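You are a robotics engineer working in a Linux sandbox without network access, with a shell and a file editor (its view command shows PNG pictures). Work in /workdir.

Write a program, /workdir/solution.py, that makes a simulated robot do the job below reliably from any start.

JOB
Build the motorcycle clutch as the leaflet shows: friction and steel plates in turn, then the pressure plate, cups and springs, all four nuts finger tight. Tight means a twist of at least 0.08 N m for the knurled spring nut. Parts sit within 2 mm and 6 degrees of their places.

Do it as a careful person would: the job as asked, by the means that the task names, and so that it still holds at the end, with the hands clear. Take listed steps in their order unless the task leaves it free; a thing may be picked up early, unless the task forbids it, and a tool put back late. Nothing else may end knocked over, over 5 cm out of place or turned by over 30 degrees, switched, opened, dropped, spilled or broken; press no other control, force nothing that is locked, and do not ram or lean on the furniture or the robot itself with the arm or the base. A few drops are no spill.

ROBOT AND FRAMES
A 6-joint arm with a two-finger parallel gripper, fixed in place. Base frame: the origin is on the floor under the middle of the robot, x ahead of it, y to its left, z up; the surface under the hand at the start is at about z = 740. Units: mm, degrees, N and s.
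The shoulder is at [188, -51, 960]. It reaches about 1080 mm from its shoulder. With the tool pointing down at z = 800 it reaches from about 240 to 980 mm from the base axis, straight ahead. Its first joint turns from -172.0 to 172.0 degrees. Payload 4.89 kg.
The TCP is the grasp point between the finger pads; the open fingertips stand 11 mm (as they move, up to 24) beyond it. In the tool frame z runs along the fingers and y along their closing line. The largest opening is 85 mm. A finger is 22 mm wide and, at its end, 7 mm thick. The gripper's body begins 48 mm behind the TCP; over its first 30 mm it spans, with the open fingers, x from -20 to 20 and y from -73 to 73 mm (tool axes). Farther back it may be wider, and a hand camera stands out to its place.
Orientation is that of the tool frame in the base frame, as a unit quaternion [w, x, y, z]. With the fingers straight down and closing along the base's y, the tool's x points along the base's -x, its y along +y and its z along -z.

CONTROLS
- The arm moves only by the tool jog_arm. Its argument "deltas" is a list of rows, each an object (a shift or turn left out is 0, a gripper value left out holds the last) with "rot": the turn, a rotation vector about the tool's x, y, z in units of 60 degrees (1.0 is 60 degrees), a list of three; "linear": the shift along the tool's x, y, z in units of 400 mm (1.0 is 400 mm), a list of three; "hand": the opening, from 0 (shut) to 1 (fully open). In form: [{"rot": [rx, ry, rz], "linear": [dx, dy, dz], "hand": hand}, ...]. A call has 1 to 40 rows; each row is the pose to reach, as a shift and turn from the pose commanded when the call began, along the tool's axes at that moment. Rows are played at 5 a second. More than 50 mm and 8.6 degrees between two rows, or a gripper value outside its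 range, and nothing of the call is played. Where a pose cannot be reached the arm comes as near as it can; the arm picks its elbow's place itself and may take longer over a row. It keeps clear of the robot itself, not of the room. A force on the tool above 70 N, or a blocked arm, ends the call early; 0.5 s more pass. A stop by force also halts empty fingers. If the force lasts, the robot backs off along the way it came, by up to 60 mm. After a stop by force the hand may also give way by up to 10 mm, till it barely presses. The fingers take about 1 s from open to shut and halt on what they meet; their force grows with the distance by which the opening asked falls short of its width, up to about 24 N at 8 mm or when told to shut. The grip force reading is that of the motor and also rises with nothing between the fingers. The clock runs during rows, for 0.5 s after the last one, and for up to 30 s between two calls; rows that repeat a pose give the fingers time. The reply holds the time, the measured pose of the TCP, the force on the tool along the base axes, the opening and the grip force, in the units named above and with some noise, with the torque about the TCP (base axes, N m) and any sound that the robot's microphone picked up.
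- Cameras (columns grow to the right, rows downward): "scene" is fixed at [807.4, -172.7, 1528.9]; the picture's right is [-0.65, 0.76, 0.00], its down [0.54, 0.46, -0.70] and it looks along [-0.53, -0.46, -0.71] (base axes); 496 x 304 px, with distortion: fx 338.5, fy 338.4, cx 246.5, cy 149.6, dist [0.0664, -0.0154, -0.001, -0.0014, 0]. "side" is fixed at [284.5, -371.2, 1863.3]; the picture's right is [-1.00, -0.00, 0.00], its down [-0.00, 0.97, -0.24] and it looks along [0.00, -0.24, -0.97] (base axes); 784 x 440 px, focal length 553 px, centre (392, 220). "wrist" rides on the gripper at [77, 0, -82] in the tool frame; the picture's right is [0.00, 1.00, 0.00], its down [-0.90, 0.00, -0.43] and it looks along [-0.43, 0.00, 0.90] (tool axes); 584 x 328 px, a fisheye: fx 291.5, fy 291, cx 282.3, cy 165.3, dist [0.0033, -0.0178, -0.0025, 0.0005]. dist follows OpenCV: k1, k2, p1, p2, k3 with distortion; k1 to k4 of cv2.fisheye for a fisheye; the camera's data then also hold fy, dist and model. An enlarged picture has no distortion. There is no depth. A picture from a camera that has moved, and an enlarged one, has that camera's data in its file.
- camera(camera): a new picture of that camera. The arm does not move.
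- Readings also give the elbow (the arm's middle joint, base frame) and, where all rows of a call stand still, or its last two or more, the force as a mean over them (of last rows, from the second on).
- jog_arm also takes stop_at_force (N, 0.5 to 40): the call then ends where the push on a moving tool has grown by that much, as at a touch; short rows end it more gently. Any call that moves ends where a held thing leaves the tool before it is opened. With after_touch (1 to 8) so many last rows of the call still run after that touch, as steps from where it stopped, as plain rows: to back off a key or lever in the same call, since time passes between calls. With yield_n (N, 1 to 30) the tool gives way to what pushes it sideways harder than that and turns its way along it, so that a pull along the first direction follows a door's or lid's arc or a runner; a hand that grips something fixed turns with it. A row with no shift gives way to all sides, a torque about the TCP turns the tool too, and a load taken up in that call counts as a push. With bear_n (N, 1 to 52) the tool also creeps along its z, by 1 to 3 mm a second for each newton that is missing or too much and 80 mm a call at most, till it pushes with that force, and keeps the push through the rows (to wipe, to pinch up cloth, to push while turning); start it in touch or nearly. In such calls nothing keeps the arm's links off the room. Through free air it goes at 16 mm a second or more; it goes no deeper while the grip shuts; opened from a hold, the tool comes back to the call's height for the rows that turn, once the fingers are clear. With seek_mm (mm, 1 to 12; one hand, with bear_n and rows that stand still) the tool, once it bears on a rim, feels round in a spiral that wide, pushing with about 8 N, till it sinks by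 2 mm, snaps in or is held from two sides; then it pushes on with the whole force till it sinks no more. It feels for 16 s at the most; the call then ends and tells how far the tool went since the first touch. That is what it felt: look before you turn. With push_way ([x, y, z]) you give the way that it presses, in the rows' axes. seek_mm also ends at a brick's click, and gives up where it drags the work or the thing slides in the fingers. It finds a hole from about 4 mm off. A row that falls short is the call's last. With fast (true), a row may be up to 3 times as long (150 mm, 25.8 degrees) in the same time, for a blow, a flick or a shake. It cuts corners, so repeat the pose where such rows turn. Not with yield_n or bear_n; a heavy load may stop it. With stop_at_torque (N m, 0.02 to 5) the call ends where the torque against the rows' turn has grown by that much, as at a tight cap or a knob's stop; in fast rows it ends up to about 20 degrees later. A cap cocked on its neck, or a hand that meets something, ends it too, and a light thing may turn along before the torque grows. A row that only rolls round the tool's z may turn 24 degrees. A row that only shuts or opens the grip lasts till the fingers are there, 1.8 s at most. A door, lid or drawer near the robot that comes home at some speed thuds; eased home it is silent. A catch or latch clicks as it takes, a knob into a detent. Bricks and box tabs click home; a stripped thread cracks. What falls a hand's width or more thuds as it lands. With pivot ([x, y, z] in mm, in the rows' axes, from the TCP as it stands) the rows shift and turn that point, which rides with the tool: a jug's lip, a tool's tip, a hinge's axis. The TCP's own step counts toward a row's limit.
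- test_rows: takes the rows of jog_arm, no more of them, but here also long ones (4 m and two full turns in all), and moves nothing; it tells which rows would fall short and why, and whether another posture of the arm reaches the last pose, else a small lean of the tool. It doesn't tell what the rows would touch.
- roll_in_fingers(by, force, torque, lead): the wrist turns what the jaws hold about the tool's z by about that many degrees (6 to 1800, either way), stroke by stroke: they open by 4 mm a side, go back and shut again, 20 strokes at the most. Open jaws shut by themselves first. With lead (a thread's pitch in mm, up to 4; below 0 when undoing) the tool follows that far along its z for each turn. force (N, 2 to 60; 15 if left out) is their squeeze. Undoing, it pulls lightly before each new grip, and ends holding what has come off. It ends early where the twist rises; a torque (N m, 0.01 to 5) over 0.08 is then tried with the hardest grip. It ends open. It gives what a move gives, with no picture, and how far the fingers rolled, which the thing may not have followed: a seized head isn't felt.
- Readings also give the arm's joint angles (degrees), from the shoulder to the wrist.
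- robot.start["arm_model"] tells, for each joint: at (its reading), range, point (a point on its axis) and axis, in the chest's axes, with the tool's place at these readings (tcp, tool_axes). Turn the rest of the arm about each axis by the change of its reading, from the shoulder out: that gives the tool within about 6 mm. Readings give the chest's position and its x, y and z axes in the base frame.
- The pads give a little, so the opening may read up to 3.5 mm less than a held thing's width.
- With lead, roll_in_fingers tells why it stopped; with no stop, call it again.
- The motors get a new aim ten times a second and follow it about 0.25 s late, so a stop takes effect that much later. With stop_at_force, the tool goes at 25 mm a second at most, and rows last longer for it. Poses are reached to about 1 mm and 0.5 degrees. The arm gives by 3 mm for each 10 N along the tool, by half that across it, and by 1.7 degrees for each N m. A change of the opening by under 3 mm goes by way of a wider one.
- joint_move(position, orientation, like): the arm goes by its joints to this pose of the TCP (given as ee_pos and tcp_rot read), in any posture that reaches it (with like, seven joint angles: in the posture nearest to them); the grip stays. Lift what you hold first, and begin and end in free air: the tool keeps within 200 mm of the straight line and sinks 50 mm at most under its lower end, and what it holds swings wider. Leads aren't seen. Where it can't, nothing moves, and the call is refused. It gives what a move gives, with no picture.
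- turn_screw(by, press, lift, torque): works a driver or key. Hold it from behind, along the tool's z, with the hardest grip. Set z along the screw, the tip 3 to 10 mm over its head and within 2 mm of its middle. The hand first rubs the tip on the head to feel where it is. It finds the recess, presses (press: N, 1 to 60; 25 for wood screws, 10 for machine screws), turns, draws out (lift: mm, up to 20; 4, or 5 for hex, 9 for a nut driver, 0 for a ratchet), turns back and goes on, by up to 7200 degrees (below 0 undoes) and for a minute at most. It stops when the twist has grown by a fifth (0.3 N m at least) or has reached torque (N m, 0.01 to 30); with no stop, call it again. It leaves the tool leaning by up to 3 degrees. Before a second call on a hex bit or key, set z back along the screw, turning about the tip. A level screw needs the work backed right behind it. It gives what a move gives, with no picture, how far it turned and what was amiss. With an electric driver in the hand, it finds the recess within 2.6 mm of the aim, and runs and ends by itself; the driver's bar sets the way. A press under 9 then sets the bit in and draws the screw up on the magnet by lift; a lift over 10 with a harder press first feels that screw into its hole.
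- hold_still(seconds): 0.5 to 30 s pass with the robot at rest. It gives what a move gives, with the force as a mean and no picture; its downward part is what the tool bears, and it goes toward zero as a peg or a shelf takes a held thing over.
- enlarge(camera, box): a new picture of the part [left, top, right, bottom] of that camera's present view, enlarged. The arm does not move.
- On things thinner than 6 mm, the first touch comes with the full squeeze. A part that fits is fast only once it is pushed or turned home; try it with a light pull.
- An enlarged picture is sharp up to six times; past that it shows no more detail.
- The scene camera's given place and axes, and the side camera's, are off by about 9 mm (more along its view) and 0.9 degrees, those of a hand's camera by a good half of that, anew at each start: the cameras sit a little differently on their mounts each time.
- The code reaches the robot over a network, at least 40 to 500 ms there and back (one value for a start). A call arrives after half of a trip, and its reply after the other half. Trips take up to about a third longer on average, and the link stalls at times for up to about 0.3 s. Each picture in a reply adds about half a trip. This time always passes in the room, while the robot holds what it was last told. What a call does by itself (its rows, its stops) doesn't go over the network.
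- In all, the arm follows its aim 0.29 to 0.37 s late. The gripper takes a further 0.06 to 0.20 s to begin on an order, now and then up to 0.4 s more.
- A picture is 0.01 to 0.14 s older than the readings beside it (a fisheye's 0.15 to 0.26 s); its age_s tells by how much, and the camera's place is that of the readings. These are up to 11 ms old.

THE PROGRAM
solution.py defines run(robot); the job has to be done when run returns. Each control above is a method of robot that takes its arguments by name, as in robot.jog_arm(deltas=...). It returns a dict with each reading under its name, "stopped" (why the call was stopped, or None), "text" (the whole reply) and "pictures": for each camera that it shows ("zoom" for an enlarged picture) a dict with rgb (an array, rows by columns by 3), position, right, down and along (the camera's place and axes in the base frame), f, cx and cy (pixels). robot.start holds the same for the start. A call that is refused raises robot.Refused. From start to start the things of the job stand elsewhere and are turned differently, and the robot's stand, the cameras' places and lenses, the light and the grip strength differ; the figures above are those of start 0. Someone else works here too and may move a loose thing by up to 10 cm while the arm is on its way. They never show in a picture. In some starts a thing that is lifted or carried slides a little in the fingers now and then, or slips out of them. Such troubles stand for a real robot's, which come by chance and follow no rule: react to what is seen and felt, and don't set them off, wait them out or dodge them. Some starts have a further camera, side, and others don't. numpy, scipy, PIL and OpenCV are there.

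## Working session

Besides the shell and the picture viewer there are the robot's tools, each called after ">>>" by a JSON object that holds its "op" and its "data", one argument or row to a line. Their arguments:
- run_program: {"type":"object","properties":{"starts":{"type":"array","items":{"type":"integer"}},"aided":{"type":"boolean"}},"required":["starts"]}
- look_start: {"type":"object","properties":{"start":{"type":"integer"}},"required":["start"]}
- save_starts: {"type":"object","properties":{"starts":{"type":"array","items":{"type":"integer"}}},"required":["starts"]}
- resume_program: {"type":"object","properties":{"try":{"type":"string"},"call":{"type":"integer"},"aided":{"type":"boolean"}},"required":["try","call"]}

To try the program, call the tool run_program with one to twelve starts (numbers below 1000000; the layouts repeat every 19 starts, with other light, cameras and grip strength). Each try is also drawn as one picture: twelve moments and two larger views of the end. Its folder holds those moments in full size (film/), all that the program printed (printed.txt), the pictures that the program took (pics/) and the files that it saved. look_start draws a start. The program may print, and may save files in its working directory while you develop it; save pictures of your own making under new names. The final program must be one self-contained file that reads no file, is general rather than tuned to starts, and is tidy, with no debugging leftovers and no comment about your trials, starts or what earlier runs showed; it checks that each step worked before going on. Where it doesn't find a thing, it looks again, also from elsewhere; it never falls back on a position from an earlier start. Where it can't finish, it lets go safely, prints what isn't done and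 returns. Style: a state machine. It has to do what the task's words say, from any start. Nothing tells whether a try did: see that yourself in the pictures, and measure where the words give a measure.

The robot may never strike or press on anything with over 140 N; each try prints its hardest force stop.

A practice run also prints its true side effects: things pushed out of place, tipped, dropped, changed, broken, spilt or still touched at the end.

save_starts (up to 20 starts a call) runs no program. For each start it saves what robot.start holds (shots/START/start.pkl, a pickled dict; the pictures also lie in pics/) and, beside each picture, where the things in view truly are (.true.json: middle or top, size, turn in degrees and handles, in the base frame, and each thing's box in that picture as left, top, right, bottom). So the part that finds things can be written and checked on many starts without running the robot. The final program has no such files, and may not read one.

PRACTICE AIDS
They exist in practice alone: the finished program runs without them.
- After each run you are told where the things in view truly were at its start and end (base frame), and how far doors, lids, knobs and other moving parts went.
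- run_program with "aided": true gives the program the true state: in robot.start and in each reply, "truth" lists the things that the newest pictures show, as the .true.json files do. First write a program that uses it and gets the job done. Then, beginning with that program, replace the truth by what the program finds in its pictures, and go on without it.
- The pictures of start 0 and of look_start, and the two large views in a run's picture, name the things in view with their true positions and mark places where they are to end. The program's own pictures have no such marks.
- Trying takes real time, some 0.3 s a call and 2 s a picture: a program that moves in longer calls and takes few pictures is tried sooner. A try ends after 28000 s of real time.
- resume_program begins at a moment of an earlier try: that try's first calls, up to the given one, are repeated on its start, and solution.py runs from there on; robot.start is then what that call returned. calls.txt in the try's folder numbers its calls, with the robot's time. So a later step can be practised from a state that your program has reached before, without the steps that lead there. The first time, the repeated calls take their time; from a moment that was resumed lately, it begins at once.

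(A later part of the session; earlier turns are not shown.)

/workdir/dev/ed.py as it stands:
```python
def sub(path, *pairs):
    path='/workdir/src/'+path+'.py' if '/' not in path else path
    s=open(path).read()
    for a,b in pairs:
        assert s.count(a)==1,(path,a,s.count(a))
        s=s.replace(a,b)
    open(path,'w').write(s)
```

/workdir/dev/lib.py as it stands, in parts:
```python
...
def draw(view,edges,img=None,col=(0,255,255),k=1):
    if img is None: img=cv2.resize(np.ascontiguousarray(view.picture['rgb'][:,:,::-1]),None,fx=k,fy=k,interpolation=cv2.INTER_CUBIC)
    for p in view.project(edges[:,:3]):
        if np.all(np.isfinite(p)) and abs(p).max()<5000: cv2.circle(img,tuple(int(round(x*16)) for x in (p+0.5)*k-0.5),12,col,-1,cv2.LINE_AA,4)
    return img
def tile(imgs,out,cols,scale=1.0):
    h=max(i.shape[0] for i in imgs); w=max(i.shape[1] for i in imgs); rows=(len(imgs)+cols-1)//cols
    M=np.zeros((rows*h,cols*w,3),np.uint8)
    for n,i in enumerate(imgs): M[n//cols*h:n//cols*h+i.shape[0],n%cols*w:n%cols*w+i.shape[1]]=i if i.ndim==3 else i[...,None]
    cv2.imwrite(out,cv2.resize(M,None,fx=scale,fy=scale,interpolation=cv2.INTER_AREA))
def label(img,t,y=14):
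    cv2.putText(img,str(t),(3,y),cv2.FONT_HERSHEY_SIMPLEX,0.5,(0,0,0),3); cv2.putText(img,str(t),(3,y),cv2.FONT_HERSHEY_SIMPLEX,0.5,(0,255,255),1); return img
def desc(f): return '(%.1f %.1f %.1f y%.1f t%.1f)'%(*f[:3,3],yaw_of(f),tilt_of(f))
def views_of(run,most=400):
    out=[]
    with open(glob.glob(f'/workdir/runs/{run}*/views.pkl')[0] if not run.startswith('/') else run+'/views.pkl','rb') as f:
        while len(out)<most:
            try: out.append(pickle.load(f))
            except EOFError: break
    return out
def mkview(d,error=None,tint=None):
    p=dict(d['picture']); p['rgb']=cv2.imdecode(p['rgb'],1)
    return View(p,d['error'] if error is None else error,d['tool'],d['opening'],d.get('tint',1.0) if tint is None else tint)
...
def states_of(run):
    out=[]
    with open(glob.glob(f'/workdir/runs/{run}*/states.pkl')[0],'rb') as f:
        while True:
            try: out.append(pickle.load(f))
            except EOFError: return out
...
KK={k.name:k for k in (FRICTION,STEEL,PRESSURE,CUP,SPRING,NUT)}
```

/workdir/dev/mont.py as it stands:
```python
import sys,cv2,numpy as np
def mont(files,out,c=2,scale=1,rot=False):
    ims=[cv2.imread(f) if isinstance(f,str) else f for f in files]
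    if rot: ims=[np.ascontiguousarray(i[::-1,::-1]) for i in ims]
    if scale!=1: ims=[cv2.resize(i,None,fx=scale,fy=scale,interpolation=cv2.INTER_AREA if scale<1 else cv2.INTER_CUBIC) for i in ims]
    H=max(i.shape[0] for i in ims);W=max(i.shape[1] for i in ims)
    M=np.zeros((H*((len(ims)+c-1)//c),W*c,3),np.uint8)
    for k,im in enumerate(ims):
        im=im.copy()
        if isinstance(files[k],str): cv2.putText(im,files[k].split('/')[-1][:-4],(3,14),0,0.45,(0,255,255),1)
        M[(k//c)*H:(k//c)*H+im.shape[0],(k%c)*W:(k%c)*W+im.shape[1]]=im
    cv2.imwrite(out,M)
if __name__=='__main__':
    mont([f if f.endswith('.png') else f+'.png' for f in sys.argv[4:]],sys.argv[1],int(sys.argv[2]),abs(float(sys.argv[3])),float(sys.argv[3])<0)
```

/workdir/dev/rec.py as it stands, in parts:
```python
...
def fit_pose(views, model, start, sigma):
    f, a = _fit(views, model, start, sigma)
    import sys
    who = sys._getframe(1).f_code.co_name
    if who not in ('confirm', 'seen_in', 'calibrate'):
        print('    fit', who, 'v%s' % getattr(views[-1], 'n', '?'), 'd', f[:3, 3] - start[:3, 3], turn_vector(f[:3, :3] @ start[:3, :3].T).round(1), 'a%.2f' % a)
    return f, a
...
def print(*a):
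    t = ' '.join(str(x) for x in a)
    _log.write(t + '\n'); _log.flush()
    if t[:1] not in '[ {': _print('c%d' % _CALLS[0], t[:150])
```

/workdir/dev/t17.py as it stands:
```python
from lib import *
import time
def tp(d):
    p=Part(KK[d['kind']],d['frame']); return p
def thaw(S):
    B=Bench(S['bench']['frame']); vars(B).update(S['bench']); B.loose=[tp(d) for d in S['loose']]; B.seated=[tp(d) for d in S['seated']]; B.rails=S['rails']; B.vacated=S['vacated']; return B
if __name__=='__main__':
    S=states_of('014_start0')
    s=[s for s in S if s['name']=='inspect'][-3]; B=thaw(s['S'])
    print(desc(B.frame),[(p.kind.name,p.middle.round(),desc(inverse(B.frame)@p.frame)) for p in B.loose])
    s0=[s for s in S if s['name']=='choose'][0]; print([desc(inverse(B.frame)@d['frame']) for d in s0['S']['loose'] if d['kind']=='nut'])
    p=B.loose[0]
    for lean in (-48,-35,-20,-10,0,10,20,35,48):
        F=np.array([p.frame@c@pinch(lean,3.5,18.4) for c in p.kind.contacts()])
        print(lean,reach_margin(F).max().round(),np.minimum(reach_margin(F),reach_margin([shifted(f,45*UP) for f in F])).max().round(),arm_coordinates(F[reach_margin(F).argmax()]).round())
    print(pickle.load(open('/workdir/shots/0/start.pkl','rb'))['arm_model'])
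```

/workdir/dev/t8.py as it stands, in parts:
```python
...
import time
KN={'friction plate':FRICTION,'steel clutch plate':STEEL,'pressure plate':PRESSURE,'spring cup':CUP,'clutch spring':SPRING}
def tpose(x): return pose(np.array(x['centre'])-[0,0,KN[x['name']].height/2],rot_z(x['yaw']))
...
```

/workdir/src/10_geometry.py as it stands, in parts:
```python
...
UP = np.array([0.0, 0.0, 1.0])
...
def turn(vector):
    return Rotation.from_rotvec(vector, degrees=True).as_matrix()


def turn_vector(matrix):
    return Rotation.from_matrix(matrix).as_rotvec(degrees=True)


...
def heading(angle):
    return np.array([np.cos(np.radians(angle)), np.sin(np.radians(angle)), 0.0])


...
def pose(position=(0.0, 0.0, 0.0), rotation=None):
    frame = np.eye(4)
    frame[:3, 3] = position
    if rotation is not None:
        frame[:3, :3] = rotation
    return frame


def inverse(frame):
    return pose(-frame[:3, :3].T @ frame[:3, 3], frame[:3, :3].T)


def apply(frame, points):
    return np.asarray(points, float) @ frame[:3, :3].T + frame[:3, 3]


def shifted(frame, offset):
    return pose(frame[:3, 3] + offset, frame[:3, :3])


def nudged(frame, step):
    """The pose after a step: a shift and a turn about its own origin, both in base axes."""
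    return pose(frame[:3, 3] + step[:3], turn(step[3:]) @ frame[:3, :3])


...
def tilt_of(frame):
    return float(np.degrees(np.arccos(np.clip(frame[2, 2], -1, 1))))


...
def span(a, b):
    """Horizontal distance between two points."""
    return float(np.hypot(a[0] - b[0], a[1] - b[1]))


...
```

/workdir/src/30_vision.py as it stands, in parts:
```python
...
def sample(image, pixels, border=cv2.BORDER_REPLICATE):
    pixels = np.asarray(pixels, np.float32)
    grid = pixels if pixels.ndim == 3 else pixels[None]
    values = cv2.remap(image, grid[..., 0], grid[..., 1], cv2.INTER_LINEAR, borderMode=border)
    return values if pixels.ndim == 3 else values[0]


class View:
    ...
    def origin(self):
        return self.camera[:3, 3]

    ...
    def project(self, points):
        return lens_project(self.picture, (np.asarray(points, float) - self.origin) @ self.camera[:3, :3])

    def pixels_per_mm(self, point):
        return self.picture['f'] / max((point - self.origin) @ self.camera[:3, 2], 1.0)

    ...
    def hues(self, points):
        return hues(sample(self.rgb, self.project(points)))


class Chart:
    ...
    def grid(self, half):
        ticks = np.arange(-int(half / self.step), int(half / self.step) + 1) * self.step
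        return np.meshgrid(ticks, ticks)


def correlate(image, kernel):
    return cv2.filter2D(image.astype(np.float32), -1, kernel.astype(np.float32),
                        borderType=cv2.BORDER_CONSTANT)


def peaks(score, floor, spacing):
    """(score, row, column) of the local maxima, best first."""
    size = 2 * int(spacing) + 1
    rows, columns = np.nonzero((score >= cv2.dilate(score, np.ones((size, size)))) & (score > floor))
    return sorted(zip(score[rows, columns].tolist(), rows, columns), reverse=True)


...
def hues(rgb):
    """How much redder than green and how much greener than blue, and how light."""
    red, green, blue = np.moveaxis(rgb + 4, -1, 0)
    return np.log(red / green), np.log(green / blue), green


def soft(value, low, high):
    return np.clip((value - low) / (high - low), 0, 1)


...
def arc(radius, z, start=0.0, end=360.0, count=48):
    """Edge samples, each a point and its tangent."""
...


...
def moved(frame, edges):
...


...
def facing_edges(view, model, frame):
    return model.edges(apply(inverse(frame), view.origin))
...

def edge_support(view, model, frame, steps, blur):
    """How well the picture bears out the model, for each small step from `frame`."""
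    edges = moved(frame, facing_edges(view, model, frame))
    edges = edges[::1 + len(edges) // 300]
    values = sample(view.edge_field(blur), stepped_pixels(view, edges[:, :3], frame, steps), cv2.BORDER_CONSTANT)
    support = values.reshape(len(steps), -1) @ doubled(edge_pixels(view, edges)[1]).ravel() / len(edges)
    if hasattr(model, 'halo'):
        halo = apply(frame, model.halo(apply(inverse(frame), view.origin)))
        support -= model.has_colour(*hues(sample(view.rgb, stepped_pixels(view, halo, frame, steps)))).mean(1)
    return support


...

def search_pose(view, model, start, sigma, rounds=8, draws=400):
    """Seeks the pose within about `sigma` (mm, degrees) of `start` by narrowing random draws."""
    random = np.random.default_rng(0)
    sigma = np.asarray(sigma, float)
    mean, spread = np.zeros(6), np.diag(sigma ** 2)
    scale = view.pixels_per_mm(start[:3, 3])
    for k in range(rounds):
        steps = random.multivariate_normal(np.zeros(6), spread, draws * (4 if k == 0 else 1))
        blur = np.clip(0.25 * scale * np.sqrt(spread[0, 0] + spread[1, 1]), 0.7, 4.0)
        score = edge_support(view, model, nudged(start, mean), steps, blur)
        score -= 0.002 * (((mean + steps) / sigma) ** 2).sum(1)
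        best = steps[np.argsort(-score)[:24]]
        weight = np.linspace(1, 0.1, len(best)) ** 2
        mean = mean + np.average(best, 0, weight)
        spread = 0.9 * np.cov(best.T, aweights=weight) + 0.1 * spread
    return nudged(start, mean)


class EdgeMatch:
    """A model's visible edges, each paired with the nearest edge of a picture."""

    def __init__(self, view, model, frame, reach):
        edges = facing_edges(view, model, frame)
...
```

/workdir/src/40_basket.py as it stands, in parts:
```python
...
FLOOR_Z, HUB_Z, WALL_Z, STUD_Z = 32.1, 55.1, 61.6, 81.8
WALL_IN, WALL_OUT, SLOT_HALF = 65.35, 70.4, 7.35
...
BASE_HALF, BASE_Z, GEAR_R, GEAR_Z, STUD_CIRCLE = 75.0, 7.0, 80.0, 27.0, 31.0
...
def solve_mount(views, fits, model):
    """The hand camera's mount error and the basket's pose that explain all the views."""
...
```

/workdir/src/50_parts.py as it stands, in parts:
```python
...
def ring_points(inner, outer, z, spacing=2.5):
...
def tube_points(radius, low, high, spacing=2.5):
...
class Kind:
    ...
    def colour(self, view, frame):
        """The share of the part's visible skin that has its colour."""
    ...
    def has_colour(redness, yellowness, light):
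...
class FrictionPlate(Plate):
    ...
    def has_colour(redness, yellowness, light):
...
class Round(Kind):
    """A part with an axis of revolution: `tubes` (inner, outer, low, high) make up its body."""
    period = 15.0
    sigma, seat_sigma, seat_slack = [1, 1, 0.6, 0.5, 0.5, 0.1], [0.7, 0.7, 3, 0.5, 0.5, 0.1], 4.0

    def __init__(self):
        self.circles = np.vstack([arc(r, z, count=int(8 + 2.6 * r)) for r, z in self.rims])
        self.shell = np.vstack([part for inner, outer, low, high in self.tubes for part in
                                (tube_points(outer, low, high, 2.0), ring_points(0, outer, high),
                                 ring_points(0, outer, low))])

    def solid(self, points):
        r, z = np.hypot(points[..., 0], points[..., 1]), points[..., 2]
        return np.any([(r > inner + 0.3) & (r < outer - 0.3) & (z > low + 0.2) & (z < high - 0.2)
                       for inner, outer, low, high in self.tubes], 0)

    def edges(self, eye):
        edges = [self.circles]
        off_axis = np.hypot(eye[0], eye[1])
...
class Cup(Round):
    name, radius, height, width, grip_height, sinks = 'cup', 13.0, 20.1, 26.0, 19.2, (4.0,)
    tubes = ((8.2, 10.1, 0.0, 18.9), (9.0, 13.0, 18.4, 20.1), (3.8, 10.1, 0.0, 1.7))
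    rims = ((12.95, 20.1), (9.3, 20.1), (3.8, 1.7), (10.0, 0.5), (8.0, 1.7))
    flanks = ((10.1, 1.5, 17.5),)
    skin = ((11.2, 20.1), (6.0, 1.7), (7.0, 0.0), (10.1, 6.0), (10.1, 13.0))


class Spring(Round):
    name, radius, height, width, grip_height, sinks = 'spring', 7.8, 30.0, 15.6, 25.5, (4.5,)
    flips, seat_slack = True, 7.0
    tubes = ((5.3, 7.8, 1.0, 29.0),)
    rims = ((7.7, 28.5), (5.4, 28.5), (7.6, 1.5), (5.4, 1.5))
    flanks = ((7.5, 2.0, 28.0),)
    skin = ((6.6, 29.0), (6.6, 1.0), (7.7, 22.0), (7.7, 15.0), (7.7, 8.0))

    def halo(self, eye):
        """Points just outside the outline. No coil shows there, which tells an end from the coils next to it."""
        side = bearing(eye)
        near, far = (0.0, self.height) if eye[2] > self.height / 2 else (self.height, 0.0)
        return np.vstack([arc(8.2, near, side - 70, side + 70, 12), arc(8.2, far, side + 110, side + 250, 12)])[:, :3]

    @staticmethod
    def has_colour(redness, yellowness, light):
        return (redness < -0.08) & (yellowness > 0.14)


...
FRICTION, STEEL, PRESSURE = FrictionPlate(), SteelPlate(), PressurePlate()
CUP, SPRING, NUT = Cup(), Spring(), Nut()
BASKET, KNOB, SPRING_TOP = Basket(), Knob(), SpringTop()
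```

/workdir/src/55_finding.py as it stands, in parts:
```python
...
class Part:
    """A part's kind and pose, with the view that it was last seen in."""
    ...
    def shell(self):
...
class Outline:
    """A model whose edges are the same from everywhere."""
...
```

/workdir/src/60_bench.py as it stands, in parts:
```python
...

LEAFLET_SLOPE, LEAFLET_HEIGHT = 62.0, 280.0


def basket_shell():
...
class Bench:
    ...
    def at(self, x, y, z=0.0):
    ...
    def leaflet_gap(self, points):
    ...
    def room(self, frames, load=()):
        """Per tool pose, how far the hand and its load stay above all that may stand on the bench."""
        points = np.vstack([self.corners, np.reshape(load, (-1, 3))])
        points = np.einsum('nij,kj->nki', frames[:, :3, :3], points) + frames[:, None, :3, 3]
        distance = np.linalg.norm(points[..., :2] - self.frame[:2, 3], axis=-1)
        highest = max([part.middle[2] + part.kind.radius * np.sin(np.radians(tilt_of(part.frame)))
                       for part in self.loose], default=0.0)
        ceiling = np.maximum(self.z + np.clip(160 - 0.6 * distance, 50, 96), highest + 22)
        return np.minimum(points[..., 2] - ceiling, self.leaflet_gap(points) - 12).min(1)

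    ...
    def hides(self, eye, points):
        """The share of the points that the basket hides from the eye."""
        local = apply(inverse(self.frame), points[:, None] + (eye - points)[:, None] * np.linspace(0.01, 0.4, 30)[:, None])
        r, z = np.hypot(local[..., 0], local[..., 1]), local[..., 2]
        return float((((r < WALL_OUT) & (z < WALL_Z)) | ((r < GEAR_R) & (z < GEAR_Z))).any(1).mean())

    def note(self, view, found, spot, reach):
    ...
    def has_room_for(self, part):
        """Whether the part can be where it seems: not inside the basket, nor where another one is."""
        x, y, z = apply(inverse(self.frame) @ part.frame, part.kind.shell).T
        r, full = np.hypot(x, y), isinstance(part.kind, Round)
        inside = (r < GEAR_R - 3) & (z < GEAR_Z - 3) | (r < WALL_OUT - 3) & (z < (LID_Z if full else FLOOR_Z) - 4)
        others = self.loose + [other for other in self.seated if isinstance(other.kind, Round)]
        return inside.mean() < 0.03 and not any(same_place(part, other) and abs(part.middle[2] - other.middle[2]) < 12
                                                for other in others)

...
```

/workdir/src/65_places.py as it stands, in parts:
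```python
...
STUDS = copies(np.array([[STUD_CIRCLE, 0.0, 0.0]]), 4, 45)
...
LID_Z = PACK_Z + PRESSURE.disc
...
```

View /workdir/v/a.png

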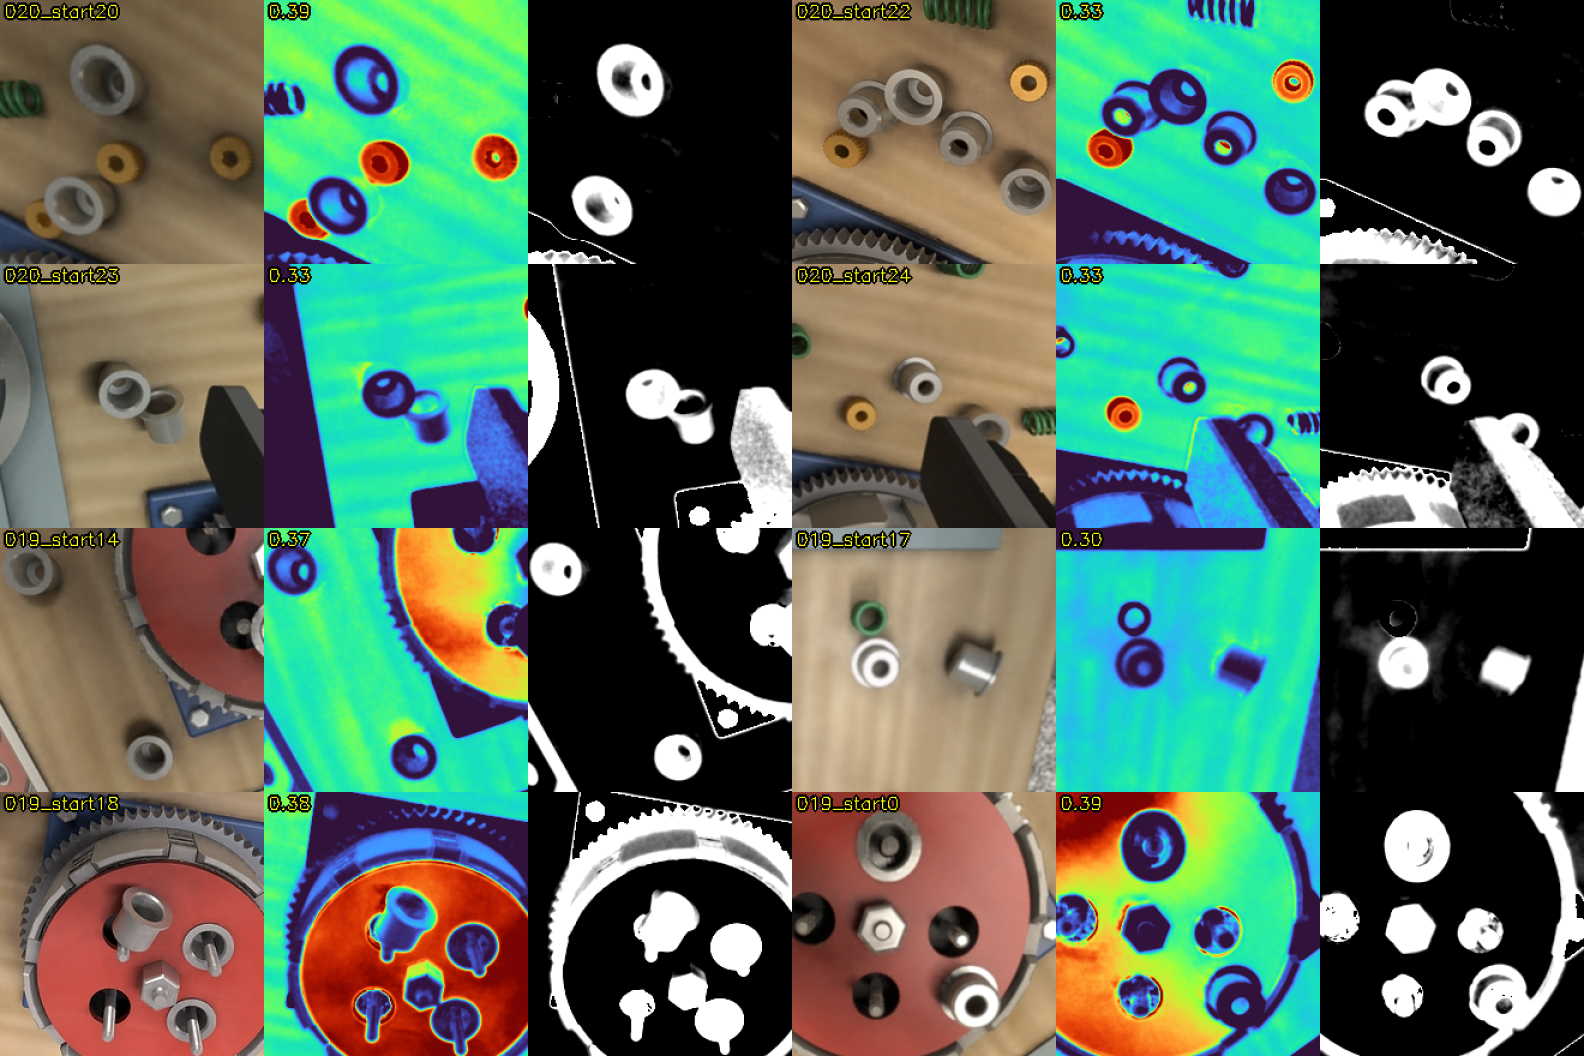

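```bash
cd /workdir/dev; cp -r ../src ../src_bak_0010; cat > ../src/57_fallen.py <<'EOF'


# ---------------------------------------------------------------- cups, springs and nuts in any stance

PLAIN, MAY_HIDE, ALIKE = 0, 1, 2


class Stencil(Chart):
    """A level chart: above 0 where a kind's colour shows and nothing known explains it, below 0 where it does not."""

    def __init__(self, view, bench, sought, half, step):
        super().__init__(view, pose(sought.middle), half, step)
        self.view, self.kind, self.eye = view, sought.kind, view.origin - sought.middle
        self.canvas = np.full(self.x.shape, PLAIN, np.uint8)
        for points, mark in bench.scenery(sought):
            self.paint(self.pixels(points), mark)
        ground = apply(self.frame, np.stack([self.x, self.y, 0 * self.x], -1))
        unknown = (self.canvas == ALIKE) | ~self.seen | (bench.leaflet_gap(ground) < 2)
        shown = (self.kind.stands_out(*hues(self.rgb)) * ~unknown).astype(np.float32)
        for operation, radius in ((cv2.MORPH_CLOSE, 1.5), (cv2.MORPH_OPEN, 1.0)):
            shown = cv2.morphologyEx(shown, operation, self.disc(radius))
        self.values = (shown - 0.6 * (1 - shown) * (self.canvas == PLAIN)) * ~unknown

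    def disc(self, radius):
        return (np.hypot(*self.grid(radius)) <= radius).astype(np.uint8)

    def pixels(self, points):
        ray = points - self.view.origin
        return (self.eye[:2] - ray[..., :2] * self.eye[2] / np.minimum(ray[..., 2:], -20)) / self.step + self.count

    def paint(self, pixels, mark):
        cv2.fillConvexPoly(self.canvas, cv2.convexHull((16 * pixels).astype(np.int32)), mark, shift=4)

    def blobs(self):
        """Per pixel, the mean over a spot as large as the part."""
        spot = self.disc(self.kind.radius)
        return correlate(self.values, spot / spot.sum())

    def overlap(self, frames):
        """Per pose, the sum over the part's silhouette, as a share of its usual size."""
        hulls = [self.pixels(np.einsum('nij,kj->nki', frames[:, :3, :3], hull) + frames[:, None, :3, 3])
                 for hull in self.kind.hulls]
        sums = []
        for outlines in zip(*hulls):
            self.canvas[:] = 0
            for outline in outlines:
                self.paint(outline, 1)
            sums.append(self.values[self.canvas > 0].sum())
        return np.array(sums) * self.step ** 2 / self.kind.area


def centred(kind, middle, rotation):
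    return pose(middle - rotation[:, 2] * kind.height / 2, rotation)


def strays(view, bench, kind, spot, reach):
    """The places where the view shows something of that kind's colour and size that is not yet known, best first."""
    stencil = Stencil(view, bench, Part(kind, pose(spot)), reach + 20, 1.0)
    ring = np.hypot(*stencil.grid(26)) // 4 == 5
    score = stencil.blobs() - np.maximum(0, correlate(stencil.values, ring / ring.sum()))
    places = []
    for _, row, column in peaks(score, 0.15, 14):
        ray = apply(stencil.frame, [stencil.x[row, column], stencil.y[row, column], 0]) - view.origin
        high, low = (view.origin + ray * (bench.z + height + 10 - view.origin[2]) / ray[2] for height in (LID_Z, 0))
        places.append(high if span(high, bench.at(0, 0)) < WALL_OUT else low)
    return places


def best_middle(stencils, bench, near):
    """The point, not far from `near`, where all the stencils show a blob."""
    ticks = np.arange(-28, 29, 2.0)
    x, y, z = np.meshgrid(ticks, ticks, np.arange(6, 100, 2.0))
    points = np.stack([x + near[0], y + near[1], z + bench.z], -1).reshape(1, len(ticks) ** 2, -1, 3)[0]
    score = sum(sample(stencil.blobs(), stencil.pixels(points), cv2.BORDER_CONSTANT) for stencil in stencils)
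    score -= 0.006 * np.linalg.norm(points - near, axis=-1) + 9 * bench.within_clutch(points, -3)
    return points.reshape(-1, 3)[np.argmax(score)]


def find_stance(views, bench, sought):
    """The small part as these close views show it, in any stance near where it is thought to be; or None."""
    kind = sought.kind
    middle = best_middle([Stencil(view, bench, sought, 70, 1.0) for view in views], bench, sought.middle)
    sought.frame = centred(kind, middle, np.eye(3))
    stencils = [Stencil(view, bench, sought, 30, 0.5) for view in views]
    half = pose(-kind.height / 2 * UP)

    def support(frame, steps, blur):
        """`frame` is at the part's middle. Edges count once the draws are close together."""
        frames = np.tile(frame, (len(steps), 1, 1))
        frames[:, :3, 3] += steps[:, :3]
        frames[:, :3, :3] = turn(steps[:, 3:]) @ frame[:3, :3]
        frames = frames @ half
        score = np.mean([stencil.overlap(frames) for stencil in stencils], 0)
        if blur and kind.edge_weight:
            edges = [facing_edges(view, kind, frame @ half) + np.r_[half[:3, 3], 0, 0, 0] for view in views]
            score += kind.edge_weight * np.mean([edge_support(view, Outline(seen), frame, steps, blur)
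                                                 for view, seen in zip(views, edges)], 0)
        return score - 0.05 * bench.sunk(frames, kind)

    def improved(frame, sigma, blurs, draws):
        for blur in blurs:
            frame, sigma = narrowed(lambda steps: support(frame, steps, blur), frame, sigma, draws)
        return support(frame, np.zeros((1, 6)), blurs[-1])[0], frame

    tilts = ((0, 1), (45, 4), (90, 4)) if kind.flips else ((0, 1), (45, 4), (85, 8), (135, 4), (180, 1))
    starts = [pose(middle, turn(tilt * heading(yaw))) for tilt, count in tilts
              for yaw in np.arange(count) * (180 if tilt == 90 else 360) / count]
    return starts, improved, support
EOF
python3 - <<'EOF'
from lib import *
for run,n in (('020_start20',56),('020_start22',58),('020_start23',57),('020_start24',57),('019_start14',104),('019_start17',90),('019_start18',108),('019_start0',91),('019_start12',94)):
    d=views_of(run,n+1)[n]; v=mkview(d); r,y,l=hues(v.rgb)
    m=(r+y>0.18)&(y>0.8*r)&(v.free>0)&(r>0)
    k=(r>0.2)&(y<0.3*r)&(v.free>0)
    print(run,'wood r',np.percentile(r[m],[2,50,98]),'y',np.percentile(y[m],[2,10,50,98]), 'lid', np.percentile(r[k],[5,50]) if k.sum()>500 else '', np.percentile(y[k],[5,50,95]) if k.sum()>500 else '')
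EOF
```

```text
020_start20 wood r [0.09 0.13 0.23] y [0.15 0.18 0.22 0.41] lid  
020_start22 wood r [0.1  0.13 0.19] y [0.16 0.19 0.22 0.32] lid [0.22 0.5 ] [0.01 0.08 0.2 ]
020_start23 wood r [0.09 0.14 0.26] y [0.12 0.19 0.22 0.64] lid  
020_start24 wood r [0.08 0.13 0.16] y [0.12 0.17 0.21 0.28] lid [0.49 0.89] [0.04 0.13 0.16]
019_start14 wood r [0.1  0.13 0.18] y [0.15 0.18 0.22 0.28] lid [0.31 0.52] [-0.01  0.02  0.07]
019_start17 wood r [0.09 0.13 0.16] y [0.13 0.16 0.2  0.26] lid [0.44 0.82] [0.04 0.11 0.16]
019_start18 wood r [0.09 0.13 0.17] y [0.15 0.17 0.21 0.27] lid [0.4  0.82] [0.05 0.1  0.14]
019_start0 wood r [0.09 0.13 0.17] y [0.15 0.17 0.22 0.27] lid [0.32 0.6 ] [-0.01  0.05  0.13]
019_start12 wood r [0.08 0.13 0.19] y [0.14 0.17 0.2  0.45] lid [0.52 0.82] [0.06 0.1  0.14]
```

```bash
cd /workdir/dev; cat > ../src/62_fallen.py <<'EOF'


# ---------------------------------------------------------------- cups, springs and nuts in any stance

class Stencil(Chart):
    """A level chart: above 0 where a part's colour shows and nothing known explains it, below 0 where it does not."""

    def __init__(self, view, bench, sought, half, step):
        super().__init__(view, pose(sought.middle), half, step)
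        self.kind, self.eye = sought.kind, view.origin
        self.canvas = np.full(self.x.shape, PLAIN, np.uint8)
        for points, mark in bench.scenery(sought):
            self.paint(self.pixels(points), mark)
        self.points = apply(self.frame, np.stack([self.x, self.y, 0 * self.x], -1))
        blind = ~self.seen | (bench.leaflet_gap(self.points) < 2)
        grey = np.maximum(CUP.stands_out(*hues(self.rgb)) * (self.canvas == PLAIN), blind) > 0.5
        floor = cv2.morphologyEx(self.closed(grey, 3.0), cv2.MORPH_OPEN, np.ones((int(36 / step) | 1,) * 2))
        known = (floor == 0) & ~blind & (self.canvas != ALIKE)
        shown = cv2.morphologyEx(self.closed(self.kind.stands_out(*hues(self.rgb)) * known, 1.5),
                                 cv2.MORPH_OPEN, self.disc(1.0))
        self.values = (shown - 0.6 * (1 - shown) * (self.canvas == PLAIN)) * known

    def disc(self, radius):
        return (np.hypot(*self.grid(radius)) <= radius).astype(np.uint8)

    def closed(self, image, radius):
        return cv2.morphologyEx(image.astype(np.float32), cv2.MORPH_CLOSE, self.disc(radius))

    def pixels(self, points):
        ray, eye = points - self.eye, self.eye - self.frame[:3, 3]
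        return (eye[:2] - ray[..., :2] * eye[2] / np.minimum(ray[..., 2:], -20)) / self.step + self.count

    def paint(self, pixels, mark):
        cv2.fillConvexPoly(self.canvas, cv2.convexHull((16 * pixels).astype(np.int32)), mark, shift=4)

    def blobs(self):
        """Per pixel, the mean over a spot as large as the part."""
        spot = self.disc(self.kind.radius)
        return correlate(self.values, spot / spot.sum())

    def overlap(self, frames):
        """Per pose, the sum over the part's silhouette, as a share of its usual size."""
        sums = []
        for outlines in zip(*(self.pixels(placed(frames, hull)) for hull in self.kind.hulls)):
            self.canvas[:] = 0
            for outline in outlines:
                self.paint(outline, 1)
            sums.append(self.values[self.canvas > 0].sum())
        return np.array(sums) * self.step ** 2 / (2 * self.kind.radius * self.kind.height)


def upright_at(kind, middle):
    return pose(middle - kind.height / 2 * UP)


def find_strays(view, bench, kind, spot, reach):
    """Where the view shows something of that kind's colour and size that is not yet known, clearest first."""
    stencil = Stencil(view, bench, Part(kind, pose(spot)), reach, 1.0)
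    places = []
    for _, row, column in peaks(stencil.blobs(), 0.15, 14):
        ray = stencil.points[row, column] - view.origin
        high, low = (view.origin + ray * (bench.z + height + 10 - view.origin[2]) / ray[2] for height in (LID_Z, 0))
        places.append(high if span(high, bench.at(0, 0)) < WALL_OUT else low)
    return places


def find_middle(views, bench, sought):
    """The point near the part's supposed place at which all the views show a blob of its colour."""
    ticks = np.arange(-26, 27, 2.0)
    points = np.stack(np.meshgrid(ticks, ticks, np.arange(6, 100, 2.0)), -1).reshape(len(ticks) ** 2, -1, 3)
    points += [*sought.middle[:2], bench.z]
    stencils = [Stencil(view, bench, sought, 70, 1.0) for view in views]
    score = np.mean([sample(stencil.blobs(), stencil.pixels(points), cv2.BORDER_CONSTANT) for stencil in stencils], 0)
    score -= 0.004 * np.linalg.norm(points - sought.middle, axis=-1) + bench.within_clutch(points, LID_Z)
    return points.reshape(-1, 3)[np.argmax(score)]


def find_stance(views, bench, part):
    """Moves a small part to the pose that best fits its silhouette and edges in these views.

    Returns how well they bear it out.
    """
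    kind, middle = part.kind, find_middle(views, bench, part)
    part.frame, foot = upright_at(kind, middle), upright_at(kind, np.zeros(3))
    stencils = [Stencil(view, bench, part, 28, 0.5) for view in views]

    def silhouette(frame, steps, _=0.0):
        frames = np.array([frame @ foot] * len(steps))
        frames[:, :3, :3] = turn(steps[:, 3:]) @ frame[:3, :3]
        frames[:, :3, 3] = frame[:3, 3] + steps[:, :3] + frames[:, :3, :3] @ foot[:3, 3]
        return np.mean([stencil.overlap(frames) for stencil in stencils], 0)

    def edges(frame, steps, scatter=0.5):
        steps = np.hstack([steps[:, :3] + np.cross(np.radians(steps[:, 3:]), frame[:3, :3] @ foot[:3, 3]), steps[:, 3:]])
        return np.mean([edge_support(view, kind, frame @ foot, steps, scatter) for view in views], 0)

    def both(frame, steps, scatter=0.5):
        return silhouette(frame, steps) + (0 if kind is SPRING else 2 * edges(frame, steps, scatter))

    def ranked(support, frames):
        return sorted(frames, key=lambda frame: -support(frame, np.zeros((1, 6)))[0])

    starts = [pose(middle, turn(tilt * heading(yaw))) for tilt, yaws in kind.stances for yaw in yaws]
    rough = ranked(silhouette, [narrow(silhouette, start, [2.5] * 3 + [12] * 3, 4, 40) for start in starts])
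    fine = ranked(both, [narrow(both, start, [1.5] * 3 + [6] * 3, 6, 80) for start in ranked(both, rough[:12])[:5]])
    best = narrow(both, fine[0], [0.7] * 3 + [3] * 3, 5, 150)
    part.frame = best @ (pose(rotation=turn([180, 0, 0])) if kind.flips and tilt_of(best) > 90 else np.eye(4)) @ foot
    return silhouette(best, np.zeros((1, 6)))[0], edges(best, np.zeros((1, 6)))[0]
EOF
rm ../src/57_fallen.py
python3 - <<'EOF'
from ed import sub
sub('10_geometry',('''def shifted(frame, offset):''','''def placed(frames, points):
    """The points as each of several poses carries them."""
    return np.einsum('nij,kj->nki', frames[:, :3, :3], points) + frames[:, None, :3, 3]


def shifted(frame, offset):'''))
sub('30_vision',('''def edge_support(view, model, frame, steps, blur):
    """How well the picture bears out the model, for each small step from `frame`."""
''','''def edge_support(view, model, frame, steps, scatter):
    """How well the picture bears out the model, for each small step from `frame`; they scatter by so many mm."""
    blur = np.clip(0.25 * scatter * view.pixels_per_mm(frame[:3, 3]), 0.7, 4.0)
'''),
('''def search_pose(view, model, start, sigma, rounds=8, draws=400):
    """Seeks the pose within about `sigma` (mm, degrees) of `start` by narrowing random draws."""
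''','''def narrow(support, start, sigma, rounds, draws):
    """Seeks the best supported pose within about `sigma` (mm, degrees) of `start` by narrowing random draws."""
'''),
('''    scale = view.pixels_per_mm(start[:3, 3])
    for k in range(rounds):''','''    for k in range(rounds):'''),
('''        blur = np.clip(0.25 * scale * np.sqrt(spread[0, 0] + spread[1, 1]), 0.7, 4.0)
        score = edge_support(view, model, nudged(start, mean), steps, blur)
''','''        score = support(nudged(start, mean), steps, np.sqrt(spread[0, 0] + spread[1, 1]))
'''),
('''        best = steps[np.argsort(-score)[:24]]''','''        best = steps[np.argsort(-score)[:min(24, draws // 4)]]'''),
('''    return nudged(start, mean)

''','''    return nudged(start, mean)


def search_pose(view, model, start, sigma):
    return narrow(lambda *trial: edge_support(view, model, *trial), start, sigma, 8, 400)

'''))
sub('50_parts',('''    """A part with an axis of revolution: `tubes` (inner, outer, low, high) make up its body."""
    period = 15.0
''','''    """A part with an axis of revolution: `tubes` (inner, outer, low, high) make up its body."""
    period = 15.0
    stances = ((0, [0]), (45, range(0, 360, 90)), (90, range(0, 180, 45)))
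'''),
('''                                 ring_points(0, outer, low))])

''','''                                 ring_points(0, outer, low))])
        self.hulls = [np.vstack([arc(outer, z, count=20)[:, :3] for z in (low, high)])
                      for _, outer, low, high in self.tubes[:2]]

    def stands_out(self, redness, yellowness, light):
        """From 0 to 1, how surely a colour is this part's and not the bench's or the pressure plate's."""
        return 1.0 * self.has_colour(redness, yellowness, light)

'''),
('''    skin = ((11.2, 20.1), (6.0, 1.7), (7.0, 0.0), (10.1, 6.0), (10.1, 13.0))
''','''    skin = ((11.2, 20.1), (6.0, 1.7), (7.0, 0.0), (10.1, 6.0), (10.1, 13.0))
    stances = ((0, [0]), (45, range(0, 360, 90)), (85, range(0, 360, 45)), (135, range(0, 360, 90)), (180, [0]))

    def stands_out(self, redness, yellowness, light):
        return soft(redness, 0.28, 0.17) * soft(yellowness, 0.16, 0.11) * (redness > -0.045) * (yellowness > -0.15)
'''),
("tubes = ((5.3, 7.8, 1.0, 29.0),)","tubes = ((5.3, 7.8, 1.0, 29.0),)"))
sub('60_bench',('''LEAFLET_SLOPE, LEAFLET_HEIGHT = 62.0, 280.0
''','''LEAFLET_SLOPE, LEAFLET_HEIGHT = 62.0, 280.0
PLAIN, MAY_HIDE, ALIKE = 0, 1, 2
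'''),
('''        points = np.vstack([self.corners, np.reshape(load, (-1, 3))])
        points = np.einsum('nij,kj->nki', frames[:, :3, :3], points) + frames[:, None, :3, 3]
''','''        points = placed(frames, np.vstack([self.corners, np.reshape(load, (-1, 3))]))
'''),
('''        local = apply(inverse(self.frame), points[:, None] + (eye - points)[:, None] * np.linspace(0.01, 0.4, 30)[:, None])
        r, z = np.hypot(local[..., 0], local[..., 1]), local[..., 2]
        return float((((r < WALL_OUT) & (z < WALL_Z)) | ((r < GEAR_R) & (z < GEAR_Z))).any(1).mean())
''','''        rays = points[:, None] + (eye - points)[:, None] * np.linspace(0.01, 0.4, 30)[:, None]
        return float(self.within_clutch(rays, WALL_Z).any(1).mean())

    def within_clutch(self, points, top, skin=0.0):
        """Which points lie inside the gear, or inside the basket below that height."""
        x, y, z = np.moveaxis(apply(inverse(self.frame), points), -1, 0)
        r, z = np.hypot(x, y) + skin, z + skin
        return (r < WALL_OUT) & (z < top) | (r < GEAR_R) & (z < GEAR_Z)

    def scenery(self, sought):
        """The known things as convex bodies, from back to front, each marked for a search for that part."""
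        metal = ALIKE if sought.kind is CUP else MAY_HIDE
        bodies = [(tube_points(9, BASE_Z, BASE_Z + 7, 4) + 88 * heading(yaw), metal) for yaw in range(45, 360, 90)]
        bodies += [(tube_points(GEAR_R + 2, 13, GEAR_Z + 1, 15), metal), (tube_points(WALL_OUT + 2, 25, WALL_Z + 1, 15), metal)]
        if any(part.kind is PRESSURE for part in self.seated):
            bodies += [(ring_points(61, 61, LID_Z, 8), PLAIN), (tube_points(11.5, LID_Z, LID_Z + 12, 4), metal)]
            bodies += [(points + stud, metal) for stud in STUDS for points in (ring_points(12, 12, LID_Z, 4), tube_points(3.6, LID_Z, STUD_Z, 4))]
        bodies = [(apply(self.frame, points), mark) for points, mark in bodies]
        for part in sorted(self.loose + self.seated, key=lambda part: part.kind is sought.kind):
            if part is not sought and isinstance(part.kind, Round) and not part.doubtful:
                for hull in part.kind.hulls:
                    points = apply(part.frame, hull * [1.08, 1.08, 1])
                    if part in self.seated:
                        points[:, 2] = np.maximum(points[:, 2], self.z + LID_Z)
                    bodies.append((points, ALIKE if part.kind is sought.kind else MAY_HIDE))
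        return bodies
'''),
('''        x, y, z = apply(inverse(self.frame) @ part.frame, part.kind.shell).T
        r, full = np.hypot(x, y), isinstance(part.kind, Round)
        inside = (r < GEAR_R - 3) & (z < GEAR_Z - 3) | (r < WALL_OUT - 3) & (z < (LID_Z if full else FLOOR_Z) - 4)
''','''        inside = self.within_clutch(part.shell, FLOOR_Z, 3.0)
'''))
EOF
cat > t29.py <<'EOF'
from lib import *
from t17 import thaw
import time
T={'cup':'spring cup','spring':'clutch spring'}
for run in sys.argv[1:]:
    D=views_of(run); ims=[]
    F=[d for d in D if d['tag'].startswith('fall')]
    for a,b in zip(F[::2],F[1::2]):
        S=a['state']; B=thaw(S); kind=KK[S['part']['kind']]; vs=[mkview(a),mkview(b)]
        t0=time.time(); spot=np.r_[a['point'][:2],B.z]
        P=find_strays(vs[0],B,kind,spot,150); t1=time.time()
        if not P: print(a['n'],kind.name,'none'); continue
        p=min(P,key=lambda p:span(p,spot)); part=Part(kind,upright_at(kind,p))
        sc=find_stance(vs,B,part)
        tr=[x for x in b['truth'] if x['name']==T.get(kind.name)]
        x=min(tr,key=lambda x:span(x['centre'],part.middle)) if tr else None
        print(a['n'],kind.name,len(P),'%.2f %.2f'%sc,'tilt %.0f under %.1f'%(tilt_of(part.frame),part.shell[:,2].min()-B.z),(part.middle-x['centre'],x['tilt']) if x else '','%.1f %.1fs'%(t1-t0,time.time()-t1))
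        for v in vs:
            im=draw(v,moved(part.frame,facing_edges(v,kind,part.frame)),k=3); c=np.clip((v.project(part.middle)*3).astype(int),110,584*3-110)
            ims.append(label(im[c[1]-110:c[1]+110,c[0]-110:c[0]+110].copy(),a['n']))
    tile(ims,'/workdir/v/%s.png'%run[-2:],6)
EOF
python3 t29.py 020_start20 020_start22 020_start23 020_start24
```

```text
23 cup 29 0.32 0.58 tilt 176 under -6.6 (array([-66.29, -37.83,  -5.74]), 0) 0.1 2.6s
27 cup 4 0.00 0.49 tilt 95 under -7.4 (array([ 16.05, -39.46,  -3.55]), 0) 0.1 2.5s
31 nut 1 0.45 0.88 tilt 2 under -1.3  0.1 1.9s
35 cup 83 1.14 0.79 tilt 6 under 0.8 (array([0.46, 0.15, 1.79]), 0) 0.1 2.5s
39 spring 1 0.67 0.25 tilt 50 under -6.2 (array([0.81, 0.92, 0.74]), 90) 0.1 1.2s
43 nut 6 1.13 0.93 tilt 5 under 0.8  0.1 2.0s
47 cup 129 0.86 0.22 tilt 129 under -7.4 (array([-111.13,    6.86,   -0.97]), 0) 0.1 2.7s
51 spring 3 0.68 0.48 tilt 90 under -1.5 (array([-0.66,  0.16, -1.75]), 90) 0.1 1.2s
55 spring 6 0.72 0.48 tilt 55 under -5.7 (array([-0.48,  0.97,  0.75]), 90) 0.1 1.2s
22 spring 12 0.66 -0.05 tilt 88 under 47.3 (array([ 1.63,  7.18, 15.87]), 90) 0.1 1.3s
26 nut 3 1.18 0.91 tilt 10 under 2.0  0.1 2.0s
30 cup 55 0.89 0.78 tilt 179 under 1.5 (array([0.29, 0.21, 1.99]), 180) 0.1 2.5s
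35 cup 15 0.20 0.37 tilt 107 under -5.8 (array([108.26,  -9.3 ,  -0.2 ]), 0) 0.1 2.3s
41 spring 40 0.85 0.44 tilt 70 under -8.9 (array([-0.02, -2.76, -4.4 ]), 90) 0.1 1.1s
45 nut 1 1.06 0.76 tilt 7 under 2.9  0.0 1.7s
49 cup 12 0.25 0.30 tilt 52 under -10.7 (array([92.73, 30.48, -6.32]), 0) 0.1 2.5s
53 nut 5 1.17 0.95 tilt 5 under 3.1  0.0 1.8s
57 spring 2 0.74 0.36 tilt 35 under -12.1 (array([-0.89, -0.97, -3.89]), 90) 0.1 1.2s
21 spring 35 0.98 0.19 tilt 83 under 55.2 (array([-1.69,  3.88,  5.34]), 93) 0.1 1.2s
25 spring 1 0.79 0.35 tilt 89 under 0.6 (array([-0.4 , -1.51, -3.44]), 90) 0.1 1.2s
29 cup 26 0.99 0.71 tilt 2 under 1.6 (array([-0.23,  0.2 ,  0.9 ]), 5) 0.1 2.6s
33 nut 1 0.99 0.89 tilt 3 under -0.2  0.0 2.1s
37 cup 58 0.75 0.21 tilt 142 under -5.4 (array([-65.83, -12.19,   0.41]), 0) 0.0 2.5s
41 cup 7 0.27 0.26 tilt 56 under -6.1 (array([ 48.81, -50.72,  -4.34]), 81) 0.1 2.5s
45 nut 2 1.15 0.90 tilt 4 under 0.8  0.1 2.0s
49 spring 1 0.82 0.37 tilt 34 under -5.6 (array([0.35, 0.38, 2.15]), 90) 0.1 1.4s
55 cup 11 1.03 0.83 tilt 178 under 2.5 (array([-0.23,  0.78,  2.78]), 180) 0.1 2.5s
59 spring 6 0.72 0.44 tilt 42 under -7.6 (array([-0.13,  0.41, -0.23]), 90) 0.1 1.2s
21 cup 11 0.43 0.14 tilt 133 under -7.2 (array([ 12.81, -18.81,  -0.83]), 0) 0.1 2.6s
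26 cup 11 1.16 0.90 tilt 1 under 2.5 (array([0.36, 0.63, 2.86]), 0) 0.1 2.5s
31 spring 2 0.64 0.61 tilt 5 under -1.0 (array([ 0.92,  0.03, -1.32]), 0) 0.0 1.4s
35 cup 35 0.73 0.21 tilt 123 under -3.4 (array([-148.1 ,   40.58,    3.05]), 180) 0.1 2.5s
41 nut 2 0.75 0.91 tilt 2 under 1.6  0.1 1.9s
45 cup 13 0.97 0.69 tilt 179 under -0.6 (array([ 0.76,  0.41, -0.18]), 180) 0.1 2.7s
49 nut 5 1.19 0.81 tilt 5 under 1.6  0.0 1.9s
53 nut 1 0.87 0.80 tilt 5 under -0.5  0.0 1.9s
57 spring 9 0.82 0.41 tilt 60 under -8.2 (array([-0.58,  1.49, -5.42]), 102) 0.1 1.3s
```

```bash
cd /workdir/dev; head -12 ../runs/019_start14/log.txt; cat > t30.py <<'EOF'
from lib import *
D=views_of('019_start14',30)
print([(d['n'],d['tag'],d['point'].round()) for d in D[:16]])
S=states_of('019_start14'); basket=[s for s in S if s['name']=='calibrate'][0]['S']['bench']['frame']; print(desc(basket))
views=[];fits=[];err=np.eye(4)
for d in D[1:6]:
    v=mkview(d); fit,a=fit_pose([v],BASKET,basket,[5,5,6,.8,.8,1.5]); print(d['n'],desc(fit),a, d['error'][:3,3], turn_vector(d['error'][:3,:3]))
    if a>0.6:
        views.append(v); fits.append(fit); err,basket,m=solve_mount(views,fits,BASKET); print('  ',err[:3,3],turn_vector(err[:3,:3]),desc(basket),m)
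EOF
python3 t30.py
```

```text
[c0 t0] find_basket 
    fit locate_basket v0 d [-0.56 -0.23 -3.85] [ 0.4  0.1 -0.5] a0.95
[c3 t4] calibrate 
calibrate: the views of the basket disagree
[c25 t38] recover 
[c25 t38] find_basket 
    fit locate_basket v12 d [ 1.26  0.41 -3.92] [ 0.5  0.2 -0.3] a0.92
[c28 t43] calibrate 
   calibrated 12 0.360389656607238 (304.8 -640.2 740.0 y-0.1 t0.0)
[c52 t80] survey 
[c64 t98] choose ste[-191, -8] cup[74, -98] fri[190, -7] cup[-42, -120] nut[0, 133] cup[-49, 128] spr[88, 119] spr[79, 161] nut[5, 90] fri[360, -8] fri[383, 167] fri[189, 162] nut[197, 259] spr[81, 224] cup[-74, 212] nut[-28, 189] pre[-198, 135] spr[32, 252] ste[-191, 163] ste[-361, 162]
[c64 t98] inspect #0 friction plate (189.8 -7.0 11.7 y41.1 t0.3)
[(0, 'find_basket', array([ 305., -630.,  780.])), (1, 'calibrate', array([ 303., -637.,  781.])), (2, 'calibrate', array([ 305., -641.,  782.])), (3, 'calibrate', array([ 270., -449., 1479.])), (4, 'calibrate', array([ 270., -449., 1479.])), (5, 'calibrate', array([ 270., -449., 1479.])), (6, 'calibrate', array([ 270., -449., 1479.])), (7, 'calibrate', array([ 270., -449., 1479.])), (8, 'calibrate', array([ 270., -449., 1479.])), (9, 'calibrate', array([ 270., -449., 1479.])), (10, 'calibrate', array([ 270., -449., 1479.])), (11, 'calibrate', array([ 270., -449., 1479.])), (12, 'find_basket', array([ 300., -630.,  780.])), (13, 'calibrate', array([ 305., -638.,  781.])), (14, 'calibrate', array([ 305., -641.,  782.])), (15, 'calibrate', array([ 304., -640.,  781.]))]
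(303.4 -637.2 736.1 y-0.5 t0.0)
1 (304.3 -639.1 736.7 y-0.5 t0.4) 0.9230769230769231 [0. 0. 0.] [0. 0. 0.]
   [0. 0. 0.] [-0.44  0.06  0.02] (305.0 -641.2 737.0 y-0.5 t0.0) 0.1562952295789892
2 (304.4 -639.6 736.7 y-0.5 t0.1) 0.9064327485380117 [0. 0. 0.] [-0.44  0.06  0.02]
   [   0.03    0.06 -723.84] [-0.44  0.11 -0.31] (270.2 -448.6 1434.0 y-0.2 t0.0) 0.18035962806389236
3 (263.4 -443.5 1435.4 y-2.7 t0.2) 0.34513274336283184 [   0.03    0.06 -723.84] [-0.44  0.11 -0.31]
4 (269.9 -448.5 1440.6 y-0.3 t0.0) 0.09859154929577464 [   0.03    0.06 -723.84] [-0.44  0.11 -0.31]
5 (270.2 -454.6 1439.7 y1.7 t0.3) 0.07384615384615385 [   0.03    0.06 -723.84] [-0.44  0.11 -0.31]
```

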